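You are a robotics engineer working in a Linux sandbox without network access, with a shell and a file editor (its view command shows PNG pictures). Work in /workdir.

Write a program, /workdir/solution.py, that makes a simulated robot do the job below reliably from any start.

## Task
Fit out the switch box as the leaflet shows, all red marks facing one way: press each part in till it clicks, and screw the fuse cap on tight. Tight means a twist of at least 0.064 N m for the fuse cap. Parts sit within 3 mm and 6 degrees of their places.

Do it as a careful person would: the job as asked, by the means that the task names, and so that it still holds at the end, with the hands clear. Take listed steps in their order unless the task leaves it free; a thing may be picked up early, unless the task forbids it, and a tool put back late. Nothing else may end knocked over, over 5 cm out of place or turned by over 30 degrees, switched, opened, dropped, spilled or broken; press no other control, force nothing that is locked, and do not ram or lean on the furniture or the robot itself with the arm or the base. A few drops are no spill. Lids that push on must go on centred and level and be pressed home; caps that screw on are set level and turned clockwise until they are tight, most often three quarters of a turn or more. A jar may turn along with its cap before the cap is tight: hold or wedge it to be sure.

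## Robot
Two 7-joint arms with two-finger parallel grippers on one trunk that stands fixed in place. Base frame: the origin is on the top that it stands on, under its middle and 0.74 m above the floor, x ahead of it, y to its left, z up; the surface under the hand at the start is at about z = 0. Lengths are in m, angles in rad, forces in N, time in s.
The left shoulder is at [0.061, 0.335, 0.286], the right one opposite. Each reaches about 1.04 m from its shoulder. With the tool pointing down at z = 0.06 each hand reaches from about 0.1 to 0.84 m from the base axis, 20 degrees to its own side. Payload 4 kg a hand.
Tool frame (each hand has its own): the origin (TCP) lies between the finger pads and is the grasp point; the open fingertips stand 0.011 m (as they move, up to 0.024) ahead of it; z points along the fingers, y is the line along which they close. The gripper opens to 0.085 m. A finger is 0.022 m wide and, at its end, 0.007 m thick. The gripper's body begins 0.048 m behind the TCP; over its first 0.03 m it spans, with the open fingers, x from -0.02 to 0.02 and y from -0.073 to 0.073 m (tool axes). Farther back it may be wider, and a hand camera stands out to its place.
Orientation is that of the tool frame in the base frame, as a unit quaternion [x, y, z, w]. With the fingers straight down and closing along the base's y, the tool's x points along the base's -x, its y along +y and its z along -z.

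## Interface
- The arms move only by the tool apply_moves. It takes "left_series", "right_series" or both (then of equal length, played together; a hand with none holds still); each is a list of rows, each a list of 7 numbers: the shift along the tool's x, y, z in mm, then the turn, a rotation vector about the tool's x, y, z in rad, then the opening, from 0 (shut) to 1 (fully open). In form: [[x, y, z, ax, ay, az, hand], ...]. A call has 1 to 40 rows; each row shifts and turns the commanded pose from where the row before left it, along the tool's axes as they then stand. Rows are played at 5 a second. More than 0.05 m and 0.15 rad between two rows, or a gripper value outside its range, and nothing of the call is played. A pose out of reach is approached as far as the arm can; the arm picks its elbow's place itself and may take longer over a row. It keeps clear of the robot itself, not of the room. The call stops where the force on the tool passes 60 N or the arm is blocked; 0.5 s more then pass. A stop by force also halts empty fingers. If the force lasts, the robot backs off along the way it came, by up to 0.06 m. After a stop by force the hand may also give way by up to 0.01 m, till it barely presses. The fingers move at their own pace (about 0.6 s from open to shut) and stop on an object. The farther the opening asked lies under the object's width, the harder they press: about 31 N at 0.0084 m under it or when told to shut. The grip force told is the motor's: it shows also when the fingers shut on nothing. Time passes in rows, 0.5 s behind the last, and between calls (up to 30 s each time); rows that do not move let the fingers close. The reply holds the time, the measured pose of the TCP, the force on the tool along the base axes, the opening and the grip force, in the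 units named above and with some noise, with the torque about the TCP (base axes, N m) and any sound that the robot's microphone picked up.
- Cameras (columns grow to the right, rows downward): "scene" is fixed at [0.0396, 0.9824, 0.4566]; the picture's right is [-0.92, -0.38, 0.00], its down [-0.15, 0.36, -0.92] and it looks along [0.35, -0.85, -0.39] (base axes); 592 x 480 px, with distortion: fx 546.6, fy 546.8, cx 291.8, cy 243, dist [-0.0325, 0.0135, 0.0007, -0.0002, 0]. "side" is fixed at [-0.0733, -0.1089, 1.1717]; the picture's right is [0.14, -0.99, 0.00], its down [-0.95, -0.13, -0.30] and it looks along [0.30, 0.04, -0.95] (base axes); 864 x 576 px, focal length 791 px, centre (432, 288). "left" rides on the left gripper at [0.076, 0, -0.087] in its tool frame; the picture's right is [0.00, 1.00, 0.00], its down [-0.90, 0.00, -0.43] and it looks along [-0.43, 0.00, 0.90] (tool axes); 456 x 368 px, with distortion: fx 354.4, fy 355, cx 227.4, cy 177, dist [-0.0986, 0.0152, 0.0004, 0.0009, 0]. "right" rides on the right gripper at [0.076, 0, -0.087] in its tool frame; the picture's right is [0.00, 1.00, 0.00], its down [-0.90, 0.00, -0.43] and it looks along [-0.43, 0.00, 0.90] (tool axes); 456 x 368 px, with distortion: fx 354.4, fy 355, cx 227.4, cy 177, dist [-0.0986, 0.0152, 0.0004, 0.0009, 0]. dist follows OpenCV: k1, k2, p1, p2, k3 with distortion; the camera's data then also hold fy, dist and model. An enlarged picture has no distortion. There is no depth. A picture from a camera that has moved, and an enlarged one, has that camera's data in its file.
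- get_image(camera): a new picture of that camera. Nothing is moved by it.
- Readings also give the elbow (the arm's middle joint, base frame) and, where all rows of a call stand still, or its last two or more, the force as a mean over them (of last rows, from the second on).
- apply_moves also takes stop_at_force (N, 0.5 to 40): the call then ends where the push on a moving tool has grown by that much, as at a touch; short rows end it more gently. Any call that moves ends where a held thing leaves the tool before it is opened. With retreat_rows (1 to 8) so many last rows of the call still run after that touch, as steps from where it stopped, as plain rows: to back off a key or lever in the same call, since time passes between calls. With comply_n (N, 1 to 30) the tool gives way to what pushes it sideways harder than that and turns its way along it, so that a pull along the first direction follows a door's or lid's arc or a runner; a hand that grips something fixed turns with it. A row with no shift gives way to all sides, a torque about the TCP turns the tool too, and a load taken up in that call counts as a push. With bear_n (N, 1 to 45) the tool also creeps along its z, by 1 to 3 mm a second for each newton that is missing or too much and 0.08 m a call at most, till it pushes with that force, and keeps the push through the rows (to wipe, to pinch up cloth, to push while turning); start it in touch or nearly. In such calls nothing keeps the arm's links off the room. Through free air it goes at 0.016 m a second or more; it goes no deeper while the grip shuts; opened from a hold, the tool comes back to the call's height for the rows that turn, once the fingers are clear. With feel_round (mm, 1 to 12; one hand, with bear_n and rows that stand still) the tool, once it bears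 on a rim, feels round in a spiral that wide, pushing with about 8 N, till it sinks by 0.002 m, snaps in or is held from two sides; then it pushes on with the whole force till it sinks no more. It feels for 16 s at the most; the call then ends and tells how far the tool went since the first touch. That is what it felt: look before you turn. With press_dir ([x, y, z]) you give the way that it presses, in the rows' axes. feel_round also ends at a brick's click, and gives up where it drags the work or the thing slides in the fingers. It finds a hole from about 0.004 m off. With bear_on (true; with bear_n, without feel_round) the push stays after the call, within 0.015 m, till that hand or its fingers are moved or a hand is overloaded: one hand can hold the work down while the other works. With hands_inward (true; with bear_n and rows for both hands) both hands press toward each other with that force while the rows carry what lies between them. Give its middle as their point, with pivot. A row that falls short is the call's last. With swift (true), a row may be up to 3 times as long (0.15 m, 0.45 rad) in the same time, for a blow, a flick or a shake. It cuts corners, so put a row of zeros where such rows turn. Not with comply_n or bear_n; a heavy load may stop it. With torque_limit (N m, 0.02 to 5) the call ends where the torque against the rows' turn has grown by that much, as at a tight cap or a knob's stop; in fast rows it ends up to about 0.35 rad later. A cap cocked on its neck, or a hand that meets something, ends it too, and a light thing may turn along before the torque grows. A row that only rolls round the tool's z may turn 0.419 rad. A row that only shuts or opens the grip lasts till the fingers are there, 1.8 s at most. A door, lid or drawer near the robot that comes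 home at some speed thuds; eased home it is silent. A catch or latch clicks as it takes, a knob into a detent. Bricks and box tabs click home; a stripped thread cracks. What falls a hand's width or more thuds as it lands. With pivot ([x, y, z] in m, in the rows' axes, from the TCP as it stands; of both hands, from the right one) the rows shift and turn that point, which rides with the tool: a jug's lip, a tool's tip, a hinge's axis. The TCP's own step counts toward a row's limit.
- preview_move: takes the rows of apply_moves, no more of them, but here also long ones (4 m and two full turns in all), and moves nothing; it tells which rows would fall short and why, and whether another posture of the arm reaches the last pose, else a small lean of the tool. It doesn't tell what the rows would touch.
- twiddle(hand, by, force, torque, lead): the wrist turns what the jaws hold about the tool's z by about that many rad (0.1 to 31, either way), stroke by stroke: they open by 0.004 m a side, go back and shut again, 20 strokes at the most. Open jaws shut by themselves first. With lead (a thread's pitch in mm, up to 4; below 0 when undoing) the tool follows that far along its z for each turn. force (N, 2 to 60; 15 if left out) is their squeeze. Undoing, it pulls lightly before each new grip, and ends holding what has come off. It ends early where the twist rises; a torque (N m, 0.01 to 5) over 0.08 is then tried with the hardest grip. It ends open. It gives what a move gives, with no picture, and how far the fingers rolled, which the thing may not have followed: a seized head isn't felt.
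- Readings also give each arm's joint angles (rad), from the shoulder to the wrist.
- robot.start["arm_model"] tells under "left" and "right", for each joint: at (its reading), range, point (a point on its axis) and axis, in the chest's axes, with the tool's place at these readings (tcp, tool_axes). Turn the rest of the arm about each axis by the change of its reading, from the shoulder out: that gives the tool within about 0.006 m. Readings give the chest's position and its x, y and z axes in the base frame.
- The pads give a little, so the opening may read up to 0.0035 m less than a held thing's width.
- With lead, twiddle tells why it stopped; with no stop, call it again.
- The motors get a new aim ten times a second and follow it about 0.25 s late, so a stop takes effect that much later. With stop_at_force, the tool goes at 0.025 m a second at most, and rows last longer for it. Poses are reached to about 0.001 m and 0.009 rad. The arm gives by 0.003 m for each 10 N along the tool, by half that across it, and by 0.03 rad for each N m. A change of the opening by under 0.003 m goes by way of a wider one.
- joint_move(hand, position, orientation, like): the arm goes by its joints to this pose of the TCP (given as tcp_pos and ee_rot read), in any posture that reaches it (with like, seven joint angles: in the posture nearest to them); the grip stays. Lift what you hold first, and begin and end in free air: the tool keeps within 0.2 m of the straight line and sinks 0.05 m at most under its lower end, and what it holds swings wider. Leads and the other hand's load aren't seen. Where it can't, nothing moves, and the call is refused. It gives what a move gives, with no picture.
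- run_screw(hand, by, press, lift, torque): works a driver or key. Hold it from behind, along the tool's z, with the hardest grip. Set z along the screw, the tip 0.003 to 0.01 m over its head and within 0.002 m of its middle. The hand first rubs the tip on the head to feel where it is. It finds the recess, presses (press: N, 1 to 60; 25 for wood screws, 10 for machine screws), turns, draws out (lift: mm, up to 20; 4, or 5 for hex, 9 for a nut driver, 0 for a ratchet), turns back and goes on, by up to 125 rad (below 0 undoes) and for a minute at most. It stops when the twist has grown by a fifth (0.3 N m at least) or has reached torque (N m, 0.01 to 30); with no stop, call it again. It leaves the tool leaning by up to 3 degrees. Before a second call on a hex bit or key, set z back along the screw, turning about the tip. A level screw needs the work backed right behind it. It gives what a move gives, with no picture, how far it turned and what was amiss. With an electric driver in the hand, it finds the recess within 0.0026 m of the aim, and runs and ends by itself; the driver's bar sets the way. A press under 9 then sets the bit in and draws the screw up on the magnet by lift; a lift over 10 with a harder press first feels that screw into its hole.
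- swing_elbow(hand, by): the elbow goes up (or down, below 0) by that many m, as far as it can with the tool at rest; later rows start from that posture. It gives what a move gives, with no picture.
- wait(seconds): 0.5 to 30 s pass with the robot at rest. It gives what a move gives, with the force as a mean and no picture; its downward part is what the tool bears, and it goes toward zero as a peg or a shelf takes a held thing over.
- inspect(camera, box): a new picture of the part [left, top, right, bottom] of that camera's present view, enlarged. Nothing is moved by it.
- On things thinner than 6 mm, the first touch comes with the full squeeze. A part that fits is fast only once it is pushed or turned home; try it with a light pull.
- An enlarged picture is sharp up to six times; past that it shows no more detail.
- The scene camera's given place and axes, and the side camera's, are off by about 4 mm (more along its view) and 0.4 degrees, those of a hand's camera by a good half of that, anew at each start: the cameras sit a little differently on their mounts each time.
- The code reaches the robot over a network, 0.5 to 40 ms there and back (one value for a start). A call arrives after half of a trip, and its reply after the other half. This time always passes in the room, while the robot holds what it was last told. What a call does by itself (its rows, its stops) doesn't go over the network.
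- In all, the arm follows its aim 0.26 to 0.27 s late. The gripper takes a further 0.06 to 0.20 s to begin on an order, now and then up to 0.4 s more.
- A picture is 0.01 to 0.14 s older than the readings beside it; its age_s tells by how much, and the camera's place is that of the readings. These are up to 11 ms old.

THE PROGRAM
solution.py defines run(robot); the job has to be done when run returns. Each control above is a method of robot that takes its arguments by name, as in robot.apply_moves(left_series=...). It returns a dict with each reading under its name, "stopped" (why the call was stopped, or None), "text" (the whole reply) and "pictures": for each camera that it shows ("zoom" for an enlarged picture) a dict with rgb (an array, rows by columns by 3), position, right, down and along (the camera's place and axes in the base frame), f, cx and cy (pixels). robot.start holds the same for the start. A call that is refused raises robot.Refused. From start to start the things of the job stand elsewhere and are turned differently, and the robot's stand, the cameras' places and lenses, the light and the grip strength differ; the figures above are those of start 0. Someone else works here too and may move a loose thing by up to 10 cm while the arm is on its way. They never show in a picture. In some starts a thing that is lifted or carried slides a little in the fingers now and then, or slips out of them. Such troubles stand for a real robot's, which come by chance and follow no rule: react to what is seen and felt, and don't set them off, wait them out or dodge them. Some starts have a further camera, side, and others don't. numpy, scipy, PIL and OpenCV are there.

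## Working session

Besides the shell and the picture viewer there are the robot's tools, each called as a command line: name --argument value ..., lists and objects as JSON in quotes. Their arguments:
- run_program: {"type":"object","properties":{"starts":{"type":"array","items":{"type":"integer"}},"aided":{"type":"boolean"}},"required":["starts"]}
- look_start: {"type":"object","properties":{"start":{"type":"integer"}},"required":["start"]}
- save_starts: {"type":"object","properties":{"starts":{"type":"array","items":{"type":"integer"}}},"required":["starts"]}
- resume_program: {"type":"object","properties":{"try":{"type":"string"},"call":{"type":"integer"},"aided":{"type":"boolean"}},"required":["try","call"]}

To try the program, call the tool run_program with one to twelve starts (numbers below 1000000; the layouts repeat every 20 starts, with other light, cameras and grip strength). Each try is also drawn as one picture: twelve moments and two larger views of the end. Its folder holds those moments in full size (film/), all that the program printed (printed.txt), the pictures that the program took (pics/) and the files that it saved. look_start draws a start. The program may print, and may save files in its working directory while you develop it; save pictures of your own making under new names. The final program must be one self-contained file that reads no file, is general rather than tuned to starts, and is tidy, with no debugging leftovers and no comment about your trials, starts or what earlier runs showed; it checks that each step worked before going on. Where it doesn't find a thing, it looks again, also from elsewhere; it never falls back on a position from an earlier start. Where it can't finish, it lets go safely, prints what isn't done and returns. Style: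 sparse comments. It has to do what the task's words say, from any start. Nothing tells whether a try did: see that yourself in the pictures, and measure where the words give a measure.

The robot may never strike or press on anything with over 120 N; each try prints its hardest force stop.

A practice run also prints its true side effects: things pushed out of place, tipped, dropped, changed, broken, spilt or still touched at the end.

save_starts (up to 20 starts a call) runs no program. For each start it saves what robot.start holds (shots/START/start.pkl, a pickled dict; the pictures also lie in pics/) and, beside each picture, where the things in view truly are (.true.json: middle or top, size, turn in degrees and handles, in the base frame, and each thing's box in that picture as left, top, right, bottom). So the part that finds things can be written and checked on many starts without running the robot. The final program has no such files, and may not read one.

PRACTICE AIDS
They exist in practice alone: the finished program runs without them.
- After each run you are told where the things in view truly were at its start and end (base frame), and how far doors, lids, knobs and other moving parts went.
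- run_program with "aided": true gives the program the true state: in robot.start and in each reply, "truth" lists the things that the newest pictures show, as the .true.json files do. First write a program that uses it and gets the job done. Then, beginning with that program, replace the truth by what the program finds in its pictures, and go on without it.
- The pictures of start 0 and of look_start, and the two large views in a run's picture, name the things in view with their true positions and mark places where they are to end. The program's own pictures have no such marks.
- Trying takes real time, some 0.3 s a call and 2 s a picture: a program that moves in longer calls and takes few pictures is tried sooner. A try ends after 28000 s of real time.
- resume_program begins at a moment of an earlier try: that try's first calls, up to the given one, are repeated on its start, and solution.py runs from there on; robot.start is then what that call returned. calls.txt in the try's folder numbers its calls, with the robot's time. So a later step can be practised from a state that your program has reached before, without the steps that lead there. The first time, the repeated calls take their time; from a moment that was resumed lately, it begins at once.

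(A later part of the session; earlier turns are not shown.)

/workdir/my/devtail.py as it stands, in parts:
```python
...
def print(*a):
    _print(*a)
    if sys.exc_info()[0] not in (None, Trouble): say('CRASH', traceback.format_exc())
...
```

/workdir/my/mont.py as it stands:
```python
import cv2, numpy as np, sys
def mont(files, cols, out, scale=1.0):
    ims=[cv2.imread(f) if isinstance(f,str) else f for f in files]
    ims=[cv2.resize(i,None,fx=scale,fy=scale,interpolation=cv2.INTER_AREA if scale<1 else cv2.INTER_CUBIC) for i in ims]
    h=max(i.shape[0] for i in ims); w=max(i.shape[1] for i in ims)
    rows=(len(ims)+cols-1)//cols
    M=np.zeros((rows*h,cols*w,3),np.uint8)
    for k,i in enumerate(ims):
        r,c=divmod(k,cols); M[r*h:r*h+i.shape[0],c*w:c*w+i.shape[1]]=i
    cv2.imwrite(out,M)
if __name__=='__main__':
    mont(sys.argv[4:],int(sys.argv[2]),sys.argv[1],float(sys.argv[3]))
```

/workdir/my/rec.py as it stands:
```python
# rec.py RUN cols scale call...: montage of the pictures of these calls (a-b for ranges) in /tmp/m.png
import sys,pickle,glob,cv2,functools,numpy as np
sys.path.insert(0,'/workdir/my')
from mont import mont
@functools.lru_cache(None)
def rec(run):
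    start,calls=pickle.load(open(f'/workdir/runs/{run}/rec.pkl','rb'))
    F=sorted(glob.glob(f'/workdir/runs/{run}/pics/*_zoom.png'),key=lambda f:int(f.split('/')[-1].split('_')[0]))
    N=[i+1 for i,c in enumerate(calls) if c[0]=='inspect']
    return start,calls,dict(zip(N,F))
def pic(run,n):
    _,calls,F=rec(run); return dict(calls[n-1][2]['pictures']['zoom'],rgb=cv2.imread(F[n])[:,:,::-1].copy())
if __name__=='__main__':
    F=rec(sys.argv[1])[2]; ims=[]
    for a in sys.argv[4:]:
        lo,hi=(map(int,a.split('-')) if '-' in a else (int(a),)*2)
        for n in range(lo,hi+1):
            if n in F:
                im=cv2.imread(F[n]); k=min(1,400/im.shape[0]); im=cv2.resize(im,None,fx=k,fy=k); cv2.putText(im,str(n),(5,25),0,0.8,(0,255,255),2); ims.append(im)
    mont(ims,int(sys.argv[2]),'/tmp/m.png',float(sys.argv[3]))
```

run_program --starts '[100,101,102,103,104,105,106,107,108,109]'

```text
start 100: the program ran to its end; ended at 552 s after 259 calls; force stops 0; side effects: none; picture: runs/036_start100/film.png
truly, at the start (base frame, m): switch box middle [0.361, -0.03, 0.021], turned -92.0 degrees; pilot lamp module middle [0.623, 0.242, 0.017], turned 92.0 degrees; narrow switch module middle [0.43, 0.408, 0.021], turned 12.0 degrees; three-pin socket module middle [0.4, 0.334, 0.019], turned 92.0 degrees; fan regulator module middle [0.306, 0.366, 0.025], turned -153.0 degrees; fuse holder module middle [0.491, 0.362, 0.022], turned -151.0 degrees; narrow switch module middle [0.257, 0.23, 0.021], turned -179.0 degrees; two-pin socket module middle [0.307, 0.522, 0.015], turned -49.0 degrees; wide switch module middle [0.196, -0.036, 0.017], turned -30.0 degrees; trim frame middle [0.38, -0.271, 0.016], turned -89.0 degrees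; trim frame middle [0.465, -0.27, 0.016], turned -89.0 degrees; regulator knob middle [0.425, -0.543, 0.009], turned 38.0 degrees; fuse cap middle [0.298, -0.438, 0.014], turned -72.0 degrees; three-pin adaptor middle [0.153, 0.09, 0.024], turned -30.0 degrees; plug-in night lamp middle [0.224, -0.288, 0.026], turned -93.0 degrees; switch box leaflet middle [0.626, -0.015, 0.133], turned -90.0 degrees
truly, at the end (base frame, m): switch box middle [0.361, -0.03, 0.021], turned -92.0 degrees; pilot lamp module middle [0.623, 0.242, 0.017], turned 92.0 degrees; narrow switch module middle [0.43, 0.408, 0.021], turned 12.0 degrees; three-pin socket module middle [0.4, 0.334, 0.019], turned 92.0 degrees; fan regulator module middle [0.306, 0.366, 0.025], turned -153.0 degrees; fuse holder module middle [0.491, 0.362, 0.022], turned -151.0 degrees; narrow switch module middle [0.257, 0.23, 0.021], turned -179.0 degrees; two-pin socket module middle [0.307, 0.522, 0.015], turned -49.0 degrees; wide switch module middle [0.196, -0.036, 0.017], turned -30.0 degrees; trim frame middle [0.38, -0.271, 0.016], turned -89.0 degrees; trim frame middle [0.465, -0.27, 0.016], turned -89.0 degrees; regulator knob middle [0.425, -0.543, 0.009], turned 38.0 degrees; fuse cap middle [0.298, -0.438, 0.014], turned -72.0 degrees; three-pin adaptor middle [0.153, 0.09, 0.024], turned -30.0 degrees; plug-in night lamp middle [0.224, -0.288, 0.026], turned -93.0 degrees; blue parts tray middle [0.363, 0.285, 0.008], turned -91.0 degrees
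Trying again: the box was not made out.
Trying again: the box was not made out.
Trying again: the box was not made out.
Trying again: the box was not made out.
 260  552.0 CRASH Traceback (most recent call last):
  File "solution.py", line 2118, in run
    try: (resumed if robot.start['t'] > 1 else _run)(REC)
         ~~~~~~~~~~~~~~~~~~~~~~~~~~~~~~~~~~~~~~~~~~~^^^^^
  File "solution.py", line 1984, in run
    stage()
    ~~~~~^^
  File "solution.py", line 1959, in work
    self.persist(self.scout.survey)
    ~~~~~~~~~~~~^^^^^^^^^^^^^^^^^^^
  File "solution.py", line 1952, in persist
    if action(*arguments) is not False:
       ~~~~~~^^^^^^^^^^^^
  File "solution.py", line 2024, in g
    r = f(*a, **k)
  File "solution.py", line 1419, in survey
    views[arm].append(self.look(arm))
                      ~~~~~~~~~^^^^^
  File "solution.py", line 1365, in look
    view = arm.picture(P, pad)
  File "solution.py", line 972, in picture
    return View(self.robot.inspect(camera=self.hand, box=[int(v) for v in (*low, *high)])['pictures']['zoom'], self.mount, self.gain)
                ~~~~~~~~~~~~~~~~~~^^^^^^^^^^^^^^^^^^^^^^^^^^^^^^^^^^^^^^^^^^^^^^^^^^^^^^^
  File "solution.py", line 2000, in call
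    if s.t > STASH.get('progress', 0) + LIMIT: raise TimeUp
                                               ^^^^^^^^^^^^
<run_path>.TimeUp

 260  552.0 end cpu 31 rss 288 /workdir/runs/036_start100

start 101: the program ran to its end; ended at 824 s after 491 calls; force stops 0; side effects: none; picture: runs/036_start101/film.png
truly, at the start (base frame, m): cartridge fuse middle [0.276, -0.285, 0.02], turned -90.0 degrees; switch box middle [0.41, 0.077, 0.021], turned -88.0 degrees; pilot lamp module middle [0.159, 0.128, 0.017], turned 142.0 degrees; narrow switch module middle [0.362, 0.309, 0.021], turned -44.0 degrees; three-pin socket module middle [0.492, 0.41, 0.019], turned 94.0 degrees; fan regulator module middle [0.387, 0.463, 0.025], turned -136.0 degrees; fuse holder module middle [0.453, 0.486, 0.022], turned -151.0 degrees; narrow switch module middle [0.226, 0.398, 0.021], turned -173.0 degrees; two-pin socket module middle [0.251, 0.286, 0.019], turned -1.0 degrees; wide switch module middle [0.268, 0.108, 0.017], turned -138.0 degrees; trim frame middle [0.386, -0.18, 0.016], turned -90.0 degrees; trim frame middle [0.471, -0.18, 0.016], turned -90.0 degrees; regulator knob middle [0.374, -0.424, 0.009], turned -173.0 degrees; fuse cap middle [0.624, -0.372, 0.01], turned 44.0 degrees; three-pin adaptor middle [0.146, -0.009, 0.024], turned 14.0 degrees; plug-in night lamp middle [0.266, -0.171, 0.029], turned -180.0 degrees
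truly, at the end (base frame, m): switch box middle [0.41, 0.077, 0.021], turned -88.0 degrees; pilot lamp module middle [0.442, 0.14, 0.041], turned 93.0 degrees; narrow switch module middle [0.359, 0.112, 0.042], turned -88.0 degrees; three-pin socket module middle [0.444, 0.078, 0.039], turned -88.0 degrees; fan regulator module middle [0.446, 0.028, 0.045], turned -88.0 degrees; fuse holder module middle [0.358, 0.137, 0.042], turned 92.0 degrees; narrow switch module middle [0.443, 0.115, 0.041], turned -88.0 degrees; two-pin socket module middle [0.36, 0.074, 0.039], turned 92.0 degrees; wide switch module middle [0.362, 0.025, 0.041], turned -87.0 degrees; trim frame middle [0.444, 0.078, 0.047], turned -88.0 degrees; trim frame middle [0.36, 0.074, 0.047], turned -88.0 degrees; regulator knob middle [0.446, 0.028, 0.063], turned -88.0 degrees; fuse cap middle [0.358, 0.137, 0.064], turned 121.0 degrees; three-pin adaptor middle [0.444, 0.078, 0.063], turned -88.0 degrees; plug-in night lamp middle [0.36, 0.075, 0.069], turned 92.0 degrees; blue parts tray middle [0.371, -0.22, 0.012], turned -90.0 degrees
The switch box is fitted out.
 491  824.0 end cpu 59 rss 562 /workdir/runs/036_start101

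start 102: the program ran to its end; ended at 1823 s after 957 calls; force stops 0; side effects: none; picture: runs/036_start102/film.png
truly, at the start (base frame, m): cartridge fuse middle [0.226, -0.385, 0.02], turned -90.0 degrees; switch box middle [0.303, 0.016, 0.021], turned -177.0 degrees; pilot lamp module middle [0.365, 0.483, 0.017], turned 113.0 degrees; narrow switch module middle [0.226, 0.38, 0.021], turned -110.0 degrees; three-pin socket module middle [0.4, 0.402, 0.019], turned 8.0 degrees; fan regulator module middle [0.419, 0.212, 0.025], turned 37.0 degrees; fuse holder module middle [0.276, 0.167, 0.022], turned 137.0 degrees; narrow switch module middle [0.04, 0.239, 0.017], turned -35.0 degrees; two-pin socket module middle [0.017, 0.118, 0.015], turned 113.0 degrees; wide switch module middle [0.405, 0.303, 0.021], turned 81.0 degrees; trim frame middle [0.336, -0.28, 0.016], turned -90.0 degrees; trim frame middle [0.421, -0.28, 0.016], turned -90.0 degrees; regulator knob middle [0.518, -0.427, 0.009], turned 84.0 degrees; fuse cap middle [0.286, -0.447, 0.014], turned 175.0 degrees; three-pin adaptor middle [0.153, -0.018, 0.024], turned -179.0 degrees; plug-in night lamp middle [0.248, -0.543, 0.031], turned -38.0 degrees
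truly, at the end (base frame, m): cartridge fuse middle [0.363, 0.068, 0.052], turned 152.0 degrees; switch box middle [0.303, 0.015, 0.021], turned -177.0 degrees; pilot lamp module middle [0.367, -0.016, 0.042], turned 3.0 degrees; narrow switch module middle [0.342, -0.017, 0.041], turned -177.0 degrees; three-pin socket module middle [0.305, -0.019, 0.039], turned -177.0 degrees; fan regulator module middle [0.255, -0.022, 0.045], turned -177.0 degrees; fuse holder module middle [0.363, 0.068, 0.042], turned -177.0 degrees; narrow switch module middle [0.338, 0.067, 0.041], turned -177.0 degrees; two-pin socket module middle [0.3, 0.065, 0.039], turned 3.0 degrees; wide switch module middle [0.25, 0.062, 0.041], turned -178.0 degrees; trim frame middle [0.305, -0.019, 0.047], turned 3.0 degrees; trim frame middle [0.3, 0.065, 0.047], turned -177.0 degrees; regulator knob middle [0.255, -0.022, 0.063], turned -177.0 degrees; fuse cap middle [0.363, 0.068, 0.064], turned -43.0 degrees; three-pin adaptor middle [0.305, -0.019, 0.063], turned -177.0 degrees; plug-in night lamp middle [0.301, 0.065, 0.07], turned 3.0 degrees
Trying again: the frame slipped out of the fingers.
Trying again: the frame did not click in.
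Trying again: the frame slipped out of the fingers.
Trying again: the frame did not click in.
The switch box is fitted out.
 957 1822.7 end cpu 231 rss 605 /workdir/runs/036_start102

start 103: the program ran to its end; ended at 1107 s after 631 calls; force stops 0; side effects: none; picture: runs/036_start103/film.png
truly, at the start (base frame, m): cartridge fuse middle [0.276, -0.335, 0.02], turned -90.0 degrees; switch box middle [0.406, 0.04, 0.021], turned -91.0 degrees; pilot lamp module middle [0.18, 0.069, 0.017], turned -50.0 degrees; narrow switch module middle [0.267, 0.026, 0.017], turned -56.0 degrees; three-pin socket module middle [0.472, 0.37, 0.019], turned 42.0 degrees; fan regulator module middle [0.237, 0.552, 0.021], turned -156.0 degrees; fuse holder module middle [0.449, 0.193, 0.022], turned 111.0 degrees; narrow switch module middle [0.423, 0.294, 0.021], turned -42.0 degrees; two-pin socket module middle [0.24, 0.399, 0.019], turned 75.0 degrees; wide switch module middle [0.352, 0.38, 0.021], turned 117.0 degrees; trim frame middle [0.386, -0.23, 0.016], turned -90.0 degrees; trim frame middle [0.471, -0.23, 0.016], turned -90.0 degrees; regulator knob middle [0.597, -0.408, 0.009], turned 50.0 degrees; fuse cap middle [0.246, -0.476, 0.01], turned 0.0 degrees; three-pin adaptor middle [0.301, -0.135, 0.029], turned 17.0 degrees; plug-in night lamp middle [0.231, -0.186, 0.035], turned 14.0 degrees
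truly, at the end (base frame, m): cartridge fuse middle [0.357, 0.104, 0.052], turned 148.0 degrees; switch box middle [0.406, 0.04, 0.021], turned -91.0 degrees; pilot lamp module middle [0.441, 0.102, 0.041], turned -92.0 degrees; narrow switch module middle [0.357, 0.079, 0.041], turned -91.0 degrees; three-pin socket module middle [0.44, 0.039, 0.039], turned -91.0 degrees; fan regulator module middle [0.438, -0.011, 0.045], turned -92.0 degrees; fuse holder module middle [0.357, 0.104, 0.042], turned 89.0 degrees; narrow switch module middle [0.441, 0.077, 0.042], turned -91.0 degrees; two-pin socket module middle [0.356, 0.042, 0.039], turned 89.0 degrees; wide switch module middle [0.354, -0.008, 0.041], turned -91.0 degrees; trim frame middle [0.44, 0.039, 0.047], turned -92.0 degrees; trim frame middle [0.356, 0.042, 0.047], turned -91.0 degrees; regulator knob middle [0.438, -0.011, 0.063], turned -93.0 degrees; fuse cap middle [0.357, 0.104, 0.064], turned 87.0 degrees; three-pin adaptor middle [0.44, 0.039, 0.063], turned -91.0 degrees; plug-in night lamp middle [0.356, 0.041, 0.069], turned 89.0 degrees
Trying again: the knob did not come up in the grip.
The switch box is fitted out.
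 631 1107.0 end cpu 134 rss 429 /workdir/runs/036_start103

start 104: the program ran to its end; ended at 1332 s after 753 calls; force stops 0; side effects: none; picture: runs/036_start104/film.png
truly, at the start (base frame, m): cartridge fuse middle [0.258, -0.355, 0.02], turned -85.0 degrees; switch box middle [0.269, 0.028, 0.021], turned 76.0 degrees; pilot lamp module middle [0.32, 0.357, 0.021], turned -32.0 degrees; narrow switch module middle [0.354, 0.235, 0.021], turned 116.0 degrees; three-pin socket module middle [0.413, 0.326, 0.019], turned 157.0 degrees; fan regulator module middle [0.371, 0.43, 0.025], turned -125.0 degrees; fuse holder module middle [0.24, 0.323, 0.022], turned 38.0 degrees; narrow switch module middle [0.674, 0.299, 0.017], turned 68.0 degrees; two-pin socket module middle [0.464, 0.44, 0.019], turned 124.0 degrees; wide switch module middle [0.471, 0.092, 0.017], turned -142.0 degrees; trim frame middle [0.358, -0.241, 0.016], turned -85.0 degrees; trim frame middle [0.443, -0.233, 0.016], turned -85.0 degrees; regulator knob middle [0.419, -0.36, 0.013], turned 71.0 degrees; fuse cap middle [0.205, -0.156, 0.014], turned 88.0 degrees; three-pin adaptor middle [0.297, -0.404, 0.028], turned 74.0 degrees; plug-in night lamp middle [0.216, -0.396, 0.035], turned 99.0 degrees
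truly, at the end (base frame, m): cartridge fuse middle [0.303, -0.044, 0.052], turned -75.0 degrees; switch box middle [0.269, 0.028, 0.021], turned 76.0 degrees; pilot lamp module middle [0.221, -0.024, 0.041], turned -104.0 degrees; narrow switch module middle [0.227, 0.0, 0.041], turned 76.0 degrees; three-pin socket module middle [0.236, 0.036, 0.039], turned 76.0 degrees; fan regulator module middle [0.248, 0.085, 0.045], turned 76.0 degrees; fuse holder module middle [0.303, -0.045, 0.042], turned 76.0 degrees; narrow switch module middle [0.308, -0.02, 0.041], turned 76.0 degrees; two-pin socket module middle [0.318, 0.016, 0.039], turned -104.0 degrees; wide switch module middle [0.33, 0.064, 0.041], turned 76.0 degrees; trim frame middle [0.236, 0.036, 0.047], turned -104.0 degrees; trim frame middle [0.318, 0.016, 0.047], turned -104.0 degrees; regulator knob middle [0.248, 0.085, 0.063], turned 75.0 degrees; fuse cap middle [0.303, -0.044, 0.065], turned 104.0 degrees; three-pin adaptor middle [0.236, 0.036, 0.062], turned 76.0 degrees; plug-in night lamp middle [0.318, 0.016, 0.069], turned 76.0 degrees
Trying again: the two-pin socket slipped out of the fingers.
Trying again: the two-pin socket slipped out of the fingers.
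Trying again: the two-pin socket slipped out of the fingers.
Trying again: no two-pin socket was found.
Trying again: the two-pin socket slipped out of the fingers.
The switch box is fitted out.
 753 1331.5 end cpu 144 rss 592 /workdir/runs/036_start104

start 105: the program ran to its end; ended at 1153 s after 629 calls; force stops 0; side effects: none; picture: runs/036_start105/film.png
truly, at the start (base frame, m): cartridge fuse middle [0.265, -0.334, 0.02], turned -86.0 degrees; switch box middle [0.416, 0.058, 0.021], turned -87.0 degrees; pilot lamp module middle [0.31, 0.32, 0.021], turned 159.0 degrees; narrow switch module middle [0.363, 0.386, 0.021], turned -178.0 degrees; three-pin socket module middle [0.24, 0.309, 0.019], turned 173.0 degrees; fan regulator module middle [0.42, 0.474, 0.025], turned 82.0 degrees; fuse holder module middle [0.239, 0.368, 0.022], turned 75.0 degrees; narrow switch module middle [0.367, 0.267, 0.021], turned 68.0 degrees; two-pin socket module middle [0.256, -0.019, 0.015], turned -62.0 degrees; wide switch module middle [0.448, 0.295, 0.021], turned 11.0 degrees; trim frame middle [0.368, -0.223, 0.016], turned -86.0 degrees; trim frame middle [0.452, -0.217, 0.016], turned -86.0 degrees; regulator knob middle [0.358, -0.506, 0.009], turned -1.0 degrees; fuse cap middle [0.314, -0.335, 0.014], turned 55.0 degrees; three-pin adaptor middle [0.173, -0.382, 0.021], turned -70.0 degrees; plug-in night lamp middle [0.259, -0.083, 0.02], turned -112.0 degrees
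truly, at the end (base frame, m): cartridge fuse middle [0.363, 0.118, 0.052], turned -88.0 degrees; switch box middle [0.416, 0.058, 0.021], turned -87.0 degrees; pilot lamp module middle [0.446, 0.123, 0.042], turned 93.0 degrees; narrow switch module middle [0.364, 0.093, 0.041], turned -87.0 degrees; three-pin socket module middle [0.45, 0.06, 0.039], turned -87.0 degrees; fan regulator module middle [0.453, 0.01, 0.045], turned -87.0 degrees; fuse holder module middle [0.363, 0.118, 0.042], turned 93.0 degrees; narrow switch module middle [0.448, 0.098, 0.042], turned -87.0 degrees; two-pin socket module middle [0.366, 0.055, 0.039], turned -87.0 degrees; wide switch module middle [0.369, 0.005, 0.041], turned -87.0 degrees; trim frame middle [0.45, 0.06, 0.047], turned -87.0 degrees; trim frame middle [0.366, 0.055, 0.047], turned -87.0 degrees; regulator knob middle [0.453, 0.01, 0.063], turned -87.0 degrees; fuse cap middle [0.363, 0.118, 0.064], turned 109.0 degrees; three-pin adaptor middle [0.45, 0.06, 0.062], turned -87.0 degrees; plug-in night lamp middle [0.366, 0.055, 0.07], turned -87.0 degrees
Trying again: the night lamp cannot be fitted as it is held.
Trying again: the night lamp cannot be fitted as it is held.
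The switch box is fitted out.
 629 1153.0 end cpu 122 rss 549 /workdir/runs/036_start105

start 106: the program ran to its end; ended at 817 s after 487 calls; force stops 0; side effects: none; picture: runs/036_start106/film.png
truly, at the start (base frame, m): cartridge fuse middle [0.276, -0.435, 0.02], turned -90.0 degrees; switch box middle [0.298, -0.067, 0.021], turned -42.0 degrees; pilot lamp module middle [0.297, 0.144, 0.021], turned 18.0 degrees; narrow switch module middle [0.488, 0.333, 0.021], turned -117.0 degrees; three-pin socket module middle [0.386, 0.223, 0.019], turned 7.0 degrees; fan regulator module middle [0.25, 0.217, 0.025], turned 47.0 degrees; fuse holder module middle [0.295, 0.32, 0.022], turned -170.0 degrees; narrow switch module middle [0.398, 0.121, 0.021], turned 40.0 degrees; two-pin socket module middle [0.059, 0.2, 0.015], turned -2.0 degrees; wide switch module middle [0.141, 0.13, 0.017], turned 93.0 degrees; trim frame middle [0.386, -0.33, 0.016], turned -90.0 degrees; trim frame middle [0.471, -0.33, 0.016], turned -90.0 degrees; regulator knob middle [0.605, -0.334, 0.009], turned -147.0 degrees; fuse cap middle [0.228, -0.358, 0.014], turned -102.0 degrees; three-pin adaptor middle [0.168, -0.45, 0.024], turned -65.0 degrees; plug-in night lamp middle [0.467, -0.511, 0.035], turned -146.0 degrees
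truly, at the end (base frame, m): cartridge fuse middle [0.218, -0.063, 0.052], turned -12.0 degrees; switch box middle [0.298, -0.067, 0.021], turned -42.0 degrees; pilot lamp module middle [0.274, 0.0, 0.041], turned -42.0 degrees; narrow switch module middle [0.293, -0.017, 0.042], turned -42.0 degrees; three-pin socket module middle [0.321, -0.042, 0.039], turned -42.0 degrees; fan regulator module middle [0.358, -0.075, 0.045], turned -42.0 degrees; fuse holder module middle [0.218, -0.063, 0.042], turned 138.0 degrees; narrow switch module middle [0.237, -0.08, 0.041], turned -42.0 degrees; two-pin socket module middle [0.265, -0.105, 0.039], turned -42.0 degrees; wide switch module middle [0.302, -0.138, 0.041], turned -42.0 degrees; trim frame middle [0.321, -0.042, 0.047], turned -42.0 degrees; trim frame middle [0.265, -0.105, 0.047], turned -42.0 degrees; regulator knob middle [0.358, -0.075, 0.063], turned -42.0 degrees; fuse cap middle [0.218, -0.063, 0.064], turned -32.0 degrees; three-pin adaptor middle [0.321, -0.042, 0.062], turned -42.0 degrees; plug-in night lamp middle [0.265, -0.105, 0.069], turned -42.0 degrees
The switch box is fitted out.
 487  816.8 end cpu 50 rss 387 /workdir/runs/036_start106

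start 107: the program ran to its end; ended at 906 s after 528 calls; force stops 0; side effects: none; picture: runs/036_start107/film.png
truly, at the start (base frame, m): cartridge fuse middle [0.241, -0.24, 0.02], turned -89.0 degrees; switch box middle [0.368, 0.128, 0.021], turned 14.0 degrees; pilot lamp module middle [0.151, 0.204, 0.017], turned 13.0 degrees; narrow switch module middle [0.266, 0.49, 0.021], turned 0.0 degrees; three-pin socket module middle [0.487, 0.418, 0.019], turned 31.0 degrees; fan regulator module middle [0.34, 0.549, 0.025], turned 90.0 degrees; fuse holder module middle [0.651, 0.421, 0.018], turned 90.0 degrees; narrow switch module middle [0.11, 0.506, 0.017], turned 161.0 degrees; two-pin socket module middle [0.448, 0.521, 0.019], turned 53.0 degrees; wide switch module middle [0.322, 0.454, 0.021], turned 10.0 degrees; trim frame middle [0.35, -0.134, 0.016], turned -89.0 degrees; trim frame middle [0.435, -0.133, 0.016], turned -89.0 degrees; regulator knob middle [0.159, -0.229, 0.009], turned 3.0 degrees; fuse cap middle [0.569, -0.219, 0.01], turned -144.0 degrees; three-pin adaptor middle [0.111, 0.067, 0.024], turned 43.0 degrees; plug-in night lamp middle [0.158, -0.132, 0.031], turned 23.0 degrees
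truly, at the end (base frame, m): cartridge fuse middle [0.319, 0.064, 0.052], turned -79.0 degrees; switch box middle [0.368, 0.128, 0.021], turned 14.0 degrees; pilot lamp module middle [0.299, 0.146, 0.041], turned 13.0 degrees; narrow switch module middle [0.324, 0.152, 0.041], turned 13.0 degrees; three-pin socket module middle [0.36, 0.161, 0.039], turned 13.0 degrees; fan regulator module middle [0.409, 0.172, 0.045], turned 14.0 degrees; fuse holder module middle [0.319, 0.064, 0.042], turned 14.0 degrees; narrow switch module middle [0.343, 0.07, 0.041], turned 13.0 degrees; two-pin socket module middle [0.38, 0.079, 0.039], turned 14.0 degrees; wide switch module middle [0.428, 0.091, 0.041], turned 14.0 degrees; trim frame middle [0.36, 0.161, 0.047], turned 13.0 degrees; trim frame middle [0.38, 0.079, 0.047], turned 13.0 degrees; regulator knob middle [0.409, 0.172, 0.063], turned -81.0 degrees; fuse cap middle [0.319, 0.064, 0.064], turned -112.0 degrees; three-pin adaptor middle [0.36, 0.161, 0.062], turned 13.0 degrees; plug-in night lamp middle [0.38, 0.079, 0.069], turned 14.0 degrees
Trying again: the narrow switch did not come up in the grip.
Trying again: the frame slipped out of the fingers.
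The switch box is fitted out.
 528  906.2 end cpu 69 rss 558 /workdir/runs/036_start107

start 108: the program ran to its end; ended at 839 s after 466 calls; force stops 0; side effects: none; picture: runs/036_start108/film.png
truly, at the start (base frame, m): cartridge fuse middle [0.276, -0.435, 0.02], turned -90.0 degrees; switch box middle [0.326, -0.077, 0.021], turned -87.0 degrees; pilot lamp module middle [0.579, 0.203, 0.017], turned -176.0 degrees; narrow switch module middle [0.12, 0.21, 0.017], turned 161.0 degrees; three-pin socket module middle [0.274, 0.362, 0.019], turned 14.0 degrees; fan regulator module middle [0.391, 0.212, 0.025], turned -4.0 degrees; fuse holder module middle [0.326, 0.121, 0.022], turned -8.0 degrees; narrow switch module middle [0.467, 0.338, 0.021], turned -24.0 degrees; two-pin socket module middle [0.276, 0.24, 0.019], turned -150.0 degrees; wide switch module middle [0.487, 0.262, 0.021], turned 169.0 degrees; trim frame middle [0.386, -0.33, 0.016], turned -90.0 degrees; trim frame middle [0.471, -0.33, 0.016], turned -90.0 degrees; regulator knob middle [0.098, -0.216, 0.009], turned 54.0 degrees; fuse cap middle [0.241, -0.243, 0.014], turned 119.0 degrees; three-pin adaptor middle [0.152, -0.005, 0.024], turned 120.0 degrees; plug-in night lamp middle [0.482, -0.173, 0.031], turned 138.0 degrees
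truly, at the end (base frame, m): switch box middle [0.326, -0.077, 0.021], turned -87.0 degrees; pilot lamp module middle [0.356, -0.013, 0.041], turned -87.0 degrees; narrow switch module middle [0.274, -0.042, 0.042], turned -86.0 degrees; three-pin socket module middle [0.36, -0.075, 0.039], turned -87.0 degrees; fan regulator module middle [0.362, -0.125, 0.045], turned -87.0 degrees; fuse holder module middle [0.272, -0.017, 0.042], turned -87.0 degrees; narrow switch module middle [0.357, -0.038, 0.041], turned -87.0 degrees; two-pin socket module middle [0.276, -0.08, 0.039], turned -86.0 degrees; wide switch module middle [0.279, -0.13, 0.041], turned -87.0 degrees; trim frame middle [0.36, -0.075, 0.047], turned 93.0 degrees; trim frame middle [0.276, -0.08, 0.047], turned 93.0 degrees; regulator knob middle [0.362, -0.125, 0.063], turned -86.0 degrees; fuse cap middle [0.272, -0.018, 0.064], turned 116.0 degrees; three-pin adaptor middle [0.36, -0.075, 0.063], turned -87.0 degrees; plug-in night lamp middle [0.276, -0.08, 0.069], turned 94.0 degrees; blue parts tray middle [0.371, 0.24, 0.008], turned -90.0 degrees
The switch box is fitted out.
 466  839.1 end cpu 59 rss 515 /workdir/runs/036_start108

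start 109: the program ran to its end; ended at 811 s after 482 calls; force stops 0; side effects: none; picture: runs/036_start109/film.png
truly, at the start (base frame, m): cartridge fuse middle [0.276, -0.335, 0.02], turned -90.0 degrees; switch box middle [0.266, 0.061, 0.021], turned -84.0 degrees; pilot lamp module middle [0.437, 0.136, 0.017], turned -156.0 degrees; narrow switch module middle [0.251, 0.479, 0.021], turned 91.0 degrees; three-pin socket module middle [0.435, 0.318, 0.019], turned 120.0 degrees; fan regulator module middle [0.389, 0.423, 0.025], turned -89.0 degrees; fuse holder module middle [0.465, -0.015, 0.018], turned 113.0 degrees; narrow switch module middle [0.23, 0.407, 0.021], turned 177.0 degrees; two-pin socket module middle [0.454, 0.43, 0.019], turned -169.0 degrees; wide switch module middle [0.31, 0.26, 0.021], turned -96.0 degrees; trim frame middle [0.386, -0.23, 0.016], turned -90.0 degrees; trim frame middle [0.471, -0.23, 0.016], turned -90.0 degrees; regulator knob middle [0.447, -0.466, 0.009], turned -141.0 degrees; fuse cap middle [0.414, -0.084, 0.01], turned -96.0 degrees; three-pin adaptor middle [0.575, -0.317, 0.024], turned 156.0 degrees; plug-in night lamp middle [0.301, -0.386, 0.035], turned 85.0 degrees
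truly, at the end (base frame, m): switch box middle [0.266, 0.061, 0.021], turned -84.0 degrees; pilot lamp module middle [0.294, 0.127, 0.041], turned -84.0 degrees; narrow switch module middle [0.297, 0.102, 0.041], turned -84.0 degrees; three-pin socket module middle [0.3, 0.065, 0.039], turned -84.0 degrees; fan regulator module middle [0.305, 0.015, 0.045], turned -84.0 degrees; fuse holder module middle [0.21, 0.118, 0.042], turned 96.0 degrees; narrow switch module middle [0.213, 0.093, 0.041], turned -84.0 degrees; two-pin socket module middle [0.216, 0.056, 0.039], turned 96.0 degrees; wide switch module middle [0.222, 0.006, 0.041], turned -85.0 degrees; trim frame middle [0.3, 0.065, 0.047], turned -84.0 degrees; trim frame middle [0.216, 0.056, 0.047], turned -85.0 degrees; regulator knob middle [0.305, 0.015, 0.063], turned -85.0 degrees; fuse cap middle [0.21, 0.118, 0.064], turned -84.0 degrees; three-pin adaptor middle [0.3, 0.064, 0.062], turned -84.0 degrees; plug-in night lamp middle [0.217, 0.056, 0.07], turned 96.0 degrees; blue parts tray middle [0.371, -0.27, 0.012], turned -90.0 degrees
The switch box is fitted out.
 482  811.1 end cpu 47 rss 356 /workdir/runs/036_start109
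```

```bash
cd /workdir; awk '$1<=70' runs/036_start100/log.txt | cut -c1-150 | head -50; echo; grep -A32 "== knob" runs/036_start107/log.txt | cut -c1-170 | head -42
```

```text
  24   58.6 visit right [360.  -26.8  21. ] 0.42
  26   63.6 visit right [360.  -26.8  21. ] 0.3
  28   68.3 visit right [360.  -26.8  21. ] 0.42
  30   73.7 visit right [360.  -26.8  21. ] 0.3
  32   75.7 visit right [360.  -26.8  21. ] 0.42
  33   75.7 FOUND BOX [357.3 -25.    0. ] yaw -91.8 tilt 0.0 sup 0.96
  34   76.7 visit right [364.8 -25.2  21. ] 0.42
  36   82.0 visit right [364.8 -25.2  21. ] 0.3
  38   86.7 visit right [364.8 -25.2  21. ] 0.42
  40   92.0 visit right [364.8 -25.2  21. ] 0.3
  42   94.0 visit right [364.8 -25.2  21. ] 0.42
  43   94.0 FOUND BOX [348.4 -23.2   0. ] yaw 87.5 tilt 0.0 sup 0.77
  44   95.1 visit right [340.9 -22.9  21. ] 0.42
  46  100.1 visit right [340.9 -22.9  21. ] 0.3
  48  104.8 visit right [340.9 -22.9  21. ] 0.42
  50  110.3 visit right [340.9 -22.9  21. ] 0.3
  52  112.4 visit right [340.9 -22.9  21. ] 0.42
  53  112.4 FOUND BOX [357.7 -25.    0. ] yaw -91.9 tilt 0.0 sup 0.97
  54  113.6 visit right [365.2 -25.3  21. ] 0.42
  56  118.8 visit right [365.2 -25.3  21. ] 0.3
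  58  123.6 visit right [365.2 -25.3  21. ] 0.42
  60  128.9 visit right [365.2 -25.3  21. ] 0.3
  62  130.8 visit right [365.2 -25.3  21. ] 0.42
  63  130.8 FOUND BOX [348.3 -23.3   0. ] yaw 87.5 tilt 0.0 sup 0.78
  63  130.8 TROUBLE the box was not made out


 402  653.6 == knob
 402  653.6 plan direct left cost 0.7 lean 0 goal [408.3 172.3  53.8]
 406  658.7 see knob mid [ 158.2 -229.6    8.3] yaw 4.0 tilt 0.0 fit 0.93 v1 SURE
 406  658.7 examined knob -> [-0.7 -0.7 -0. ] [ 0.  -0.   0.8]
 410  664.5    apply l {'stop_at_force': 5} [ 158.4 -229.8   28.7] F [-1.0, 0.5, 0.1] gap 0.0436 
 412  666.9    apply l {'stop_at_force': 6} [ 159.5 -230.    40.9] F [0.7, 0.2, -0.6] gap 0.0302 
 413  668.4 pick True gap 30.2
 416  671.6 box [-0.2 -0.2 -0. ] [ 0.  0. -0.] sup 0.73 3343
 418  677.3 box [ 0.5 -0.3 -0. ] [0.  0.  0.1] sup 0.88 2394
 419  678.3 over [ 0.1  0.2 18. ] [ 0.1 -0.1 -0.1] true -
 420  679.9    apply l {'stop_at_force': 3} [408.8 171.8  94.5] F [-0.5, 1.0, 0.1] gap 0.0302 
 421  683.3    apply l {'bear_n': 7} [408.1 172.4  82.4] F [0.4, 1.1, 7.2] gap 0.0302 heard: snap
 421  683.3 in True True [-0.1  0.9  0.2] [ 0.1 -0.3 -0.1]
 422  684.6    apply l {'bear_n': 3} [408.1 172.5  82.4] F [0.7, -0.7, 3.2] gap 0.0302 
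 426  687.7 seated True [0.4 0.3 0.5] [-0.  0. -0.] fit 0.60
 426  687.7 done knob (50, 42, 54) clicks 11
 426  687.7 == fuse cap
 426  687.7 plan direct right cost 0.3 lean 0 goal [319.1  63.6  57.7]
 430  696.7 see fuse cap mid [ 569.5 -218.5   10. ] yaw 11.6 tilt 0.0 fit 0.91 v1 SURE
 430  696.7 examined fuse cap -> [ 0.5  0.3 -0. ] [-0. -0.  0.]
 434  702.7    apply r {'stop_at_force': 5} [ 569.3 -218.8   32.7] F [0.4, -0.3, -1.4] gap 0.0427 
 436  705.2    apply r {'stop_at_force': 6} [ 569.6 -218.7   44.8] F [0.2, -0.6, 0.2] gap 0.0221 
 437  706.6 pick True gap 22.1
 439  709.3 box [ 1.1  0.9 -0.1] [-0.  -0.  -0.2] sup 0.73 3217
 441  710.6 box [-0.   0.3  0.1] [0.  0.  0.1] sup 0.80 2951
 442  711.7 over [-0.  -0.2 17.1] [-0.1 -0.1 -0. ] true -
 443  713.2    apply r {'stop_at_force': 3} [319.8  65.  102.1] F [0.3, 0.1, 0.2] gap 0.0221 
 444  716.6    apply r {'bear_n': 7} [319.2  64.6  89.8] F [0.0, 0.4, 5.4] gap 0.0221 
 444  716.6 in True False [-0.1  0.  -0.5] [-0.1 -0.3 -0.1]
 445  718.0    apply r {'bear_n': 3} [319.1  64.5  89.8] F [2.2, 2.2, 1.8] gap 0.0221 
 449  721.2 seated True [ 0.1 -0.6 -0.2] [ 0.  -0.1  0. ] fit 0.91
 449  721.2 done fuse cap (-62.5, -42, 58) clicks 11
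 449  721.2 TIGHTEN
```

```bash
cd /workdir/my; export OMP_NUM_THREADS=1 OPENBLAS_NUM_THREADS=1; python3 rec.py 036_start107 4 0.8 406 415 426 439; cp /tmp/m.png /tmp/a.png; python3 rec.py 036_start100 4 0.8 25 27 29 31;  python3 - <<'E'
import cv2,numpy as np
I=[cv2.imread(f'/tmp/{n}.png') for n in 'am']; w=max(i.shape[1] for i in I)
cv2.imwrite('/tmp/m.png',np.vstack([np.pad(i,((0,0),(0,w-i.shape[1]),(0,0))) for i in I]))
E
python3 - <<'E'
import rec
c=rec.rec('036_start107')[1]
for n in range(412,420): print(n+1,c[n][0],{k:v for k,v in c[n][1].items() if k in('like','box')})
E
```

```text
413 apply_moves {}
414 joint_move {'like': [0.42146240874370916, 0.3723892719379459, 0.0003506032392405458, 1.9509728005967935, -0.00020580659187724858, 0.8182436181924716, -0.6590476983926346]}
415 inspect {'box': [176, 178, 288, 297]}
416 inspect {'box': [0, 0, 456, 368]}
417 joint_move {'like': [0.42272546519899534, 0.4621677896210415, -6.996748936062502e-05, 2.010339943770793, 3.257143384752596e-05, 0.6690993778902075, 0.9704120547374187]}
418 inspect {'box': [0, 0, 456, 368]}
419 joint_move {'like': [0.4225148004691692, 0.47538242453734036, -0.00012324657988386652, 2.0152321075303345, 7.594074716091543e-05, 0.6509946598943687, 0.9692145148072342]}
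420 apply_moves {}
```

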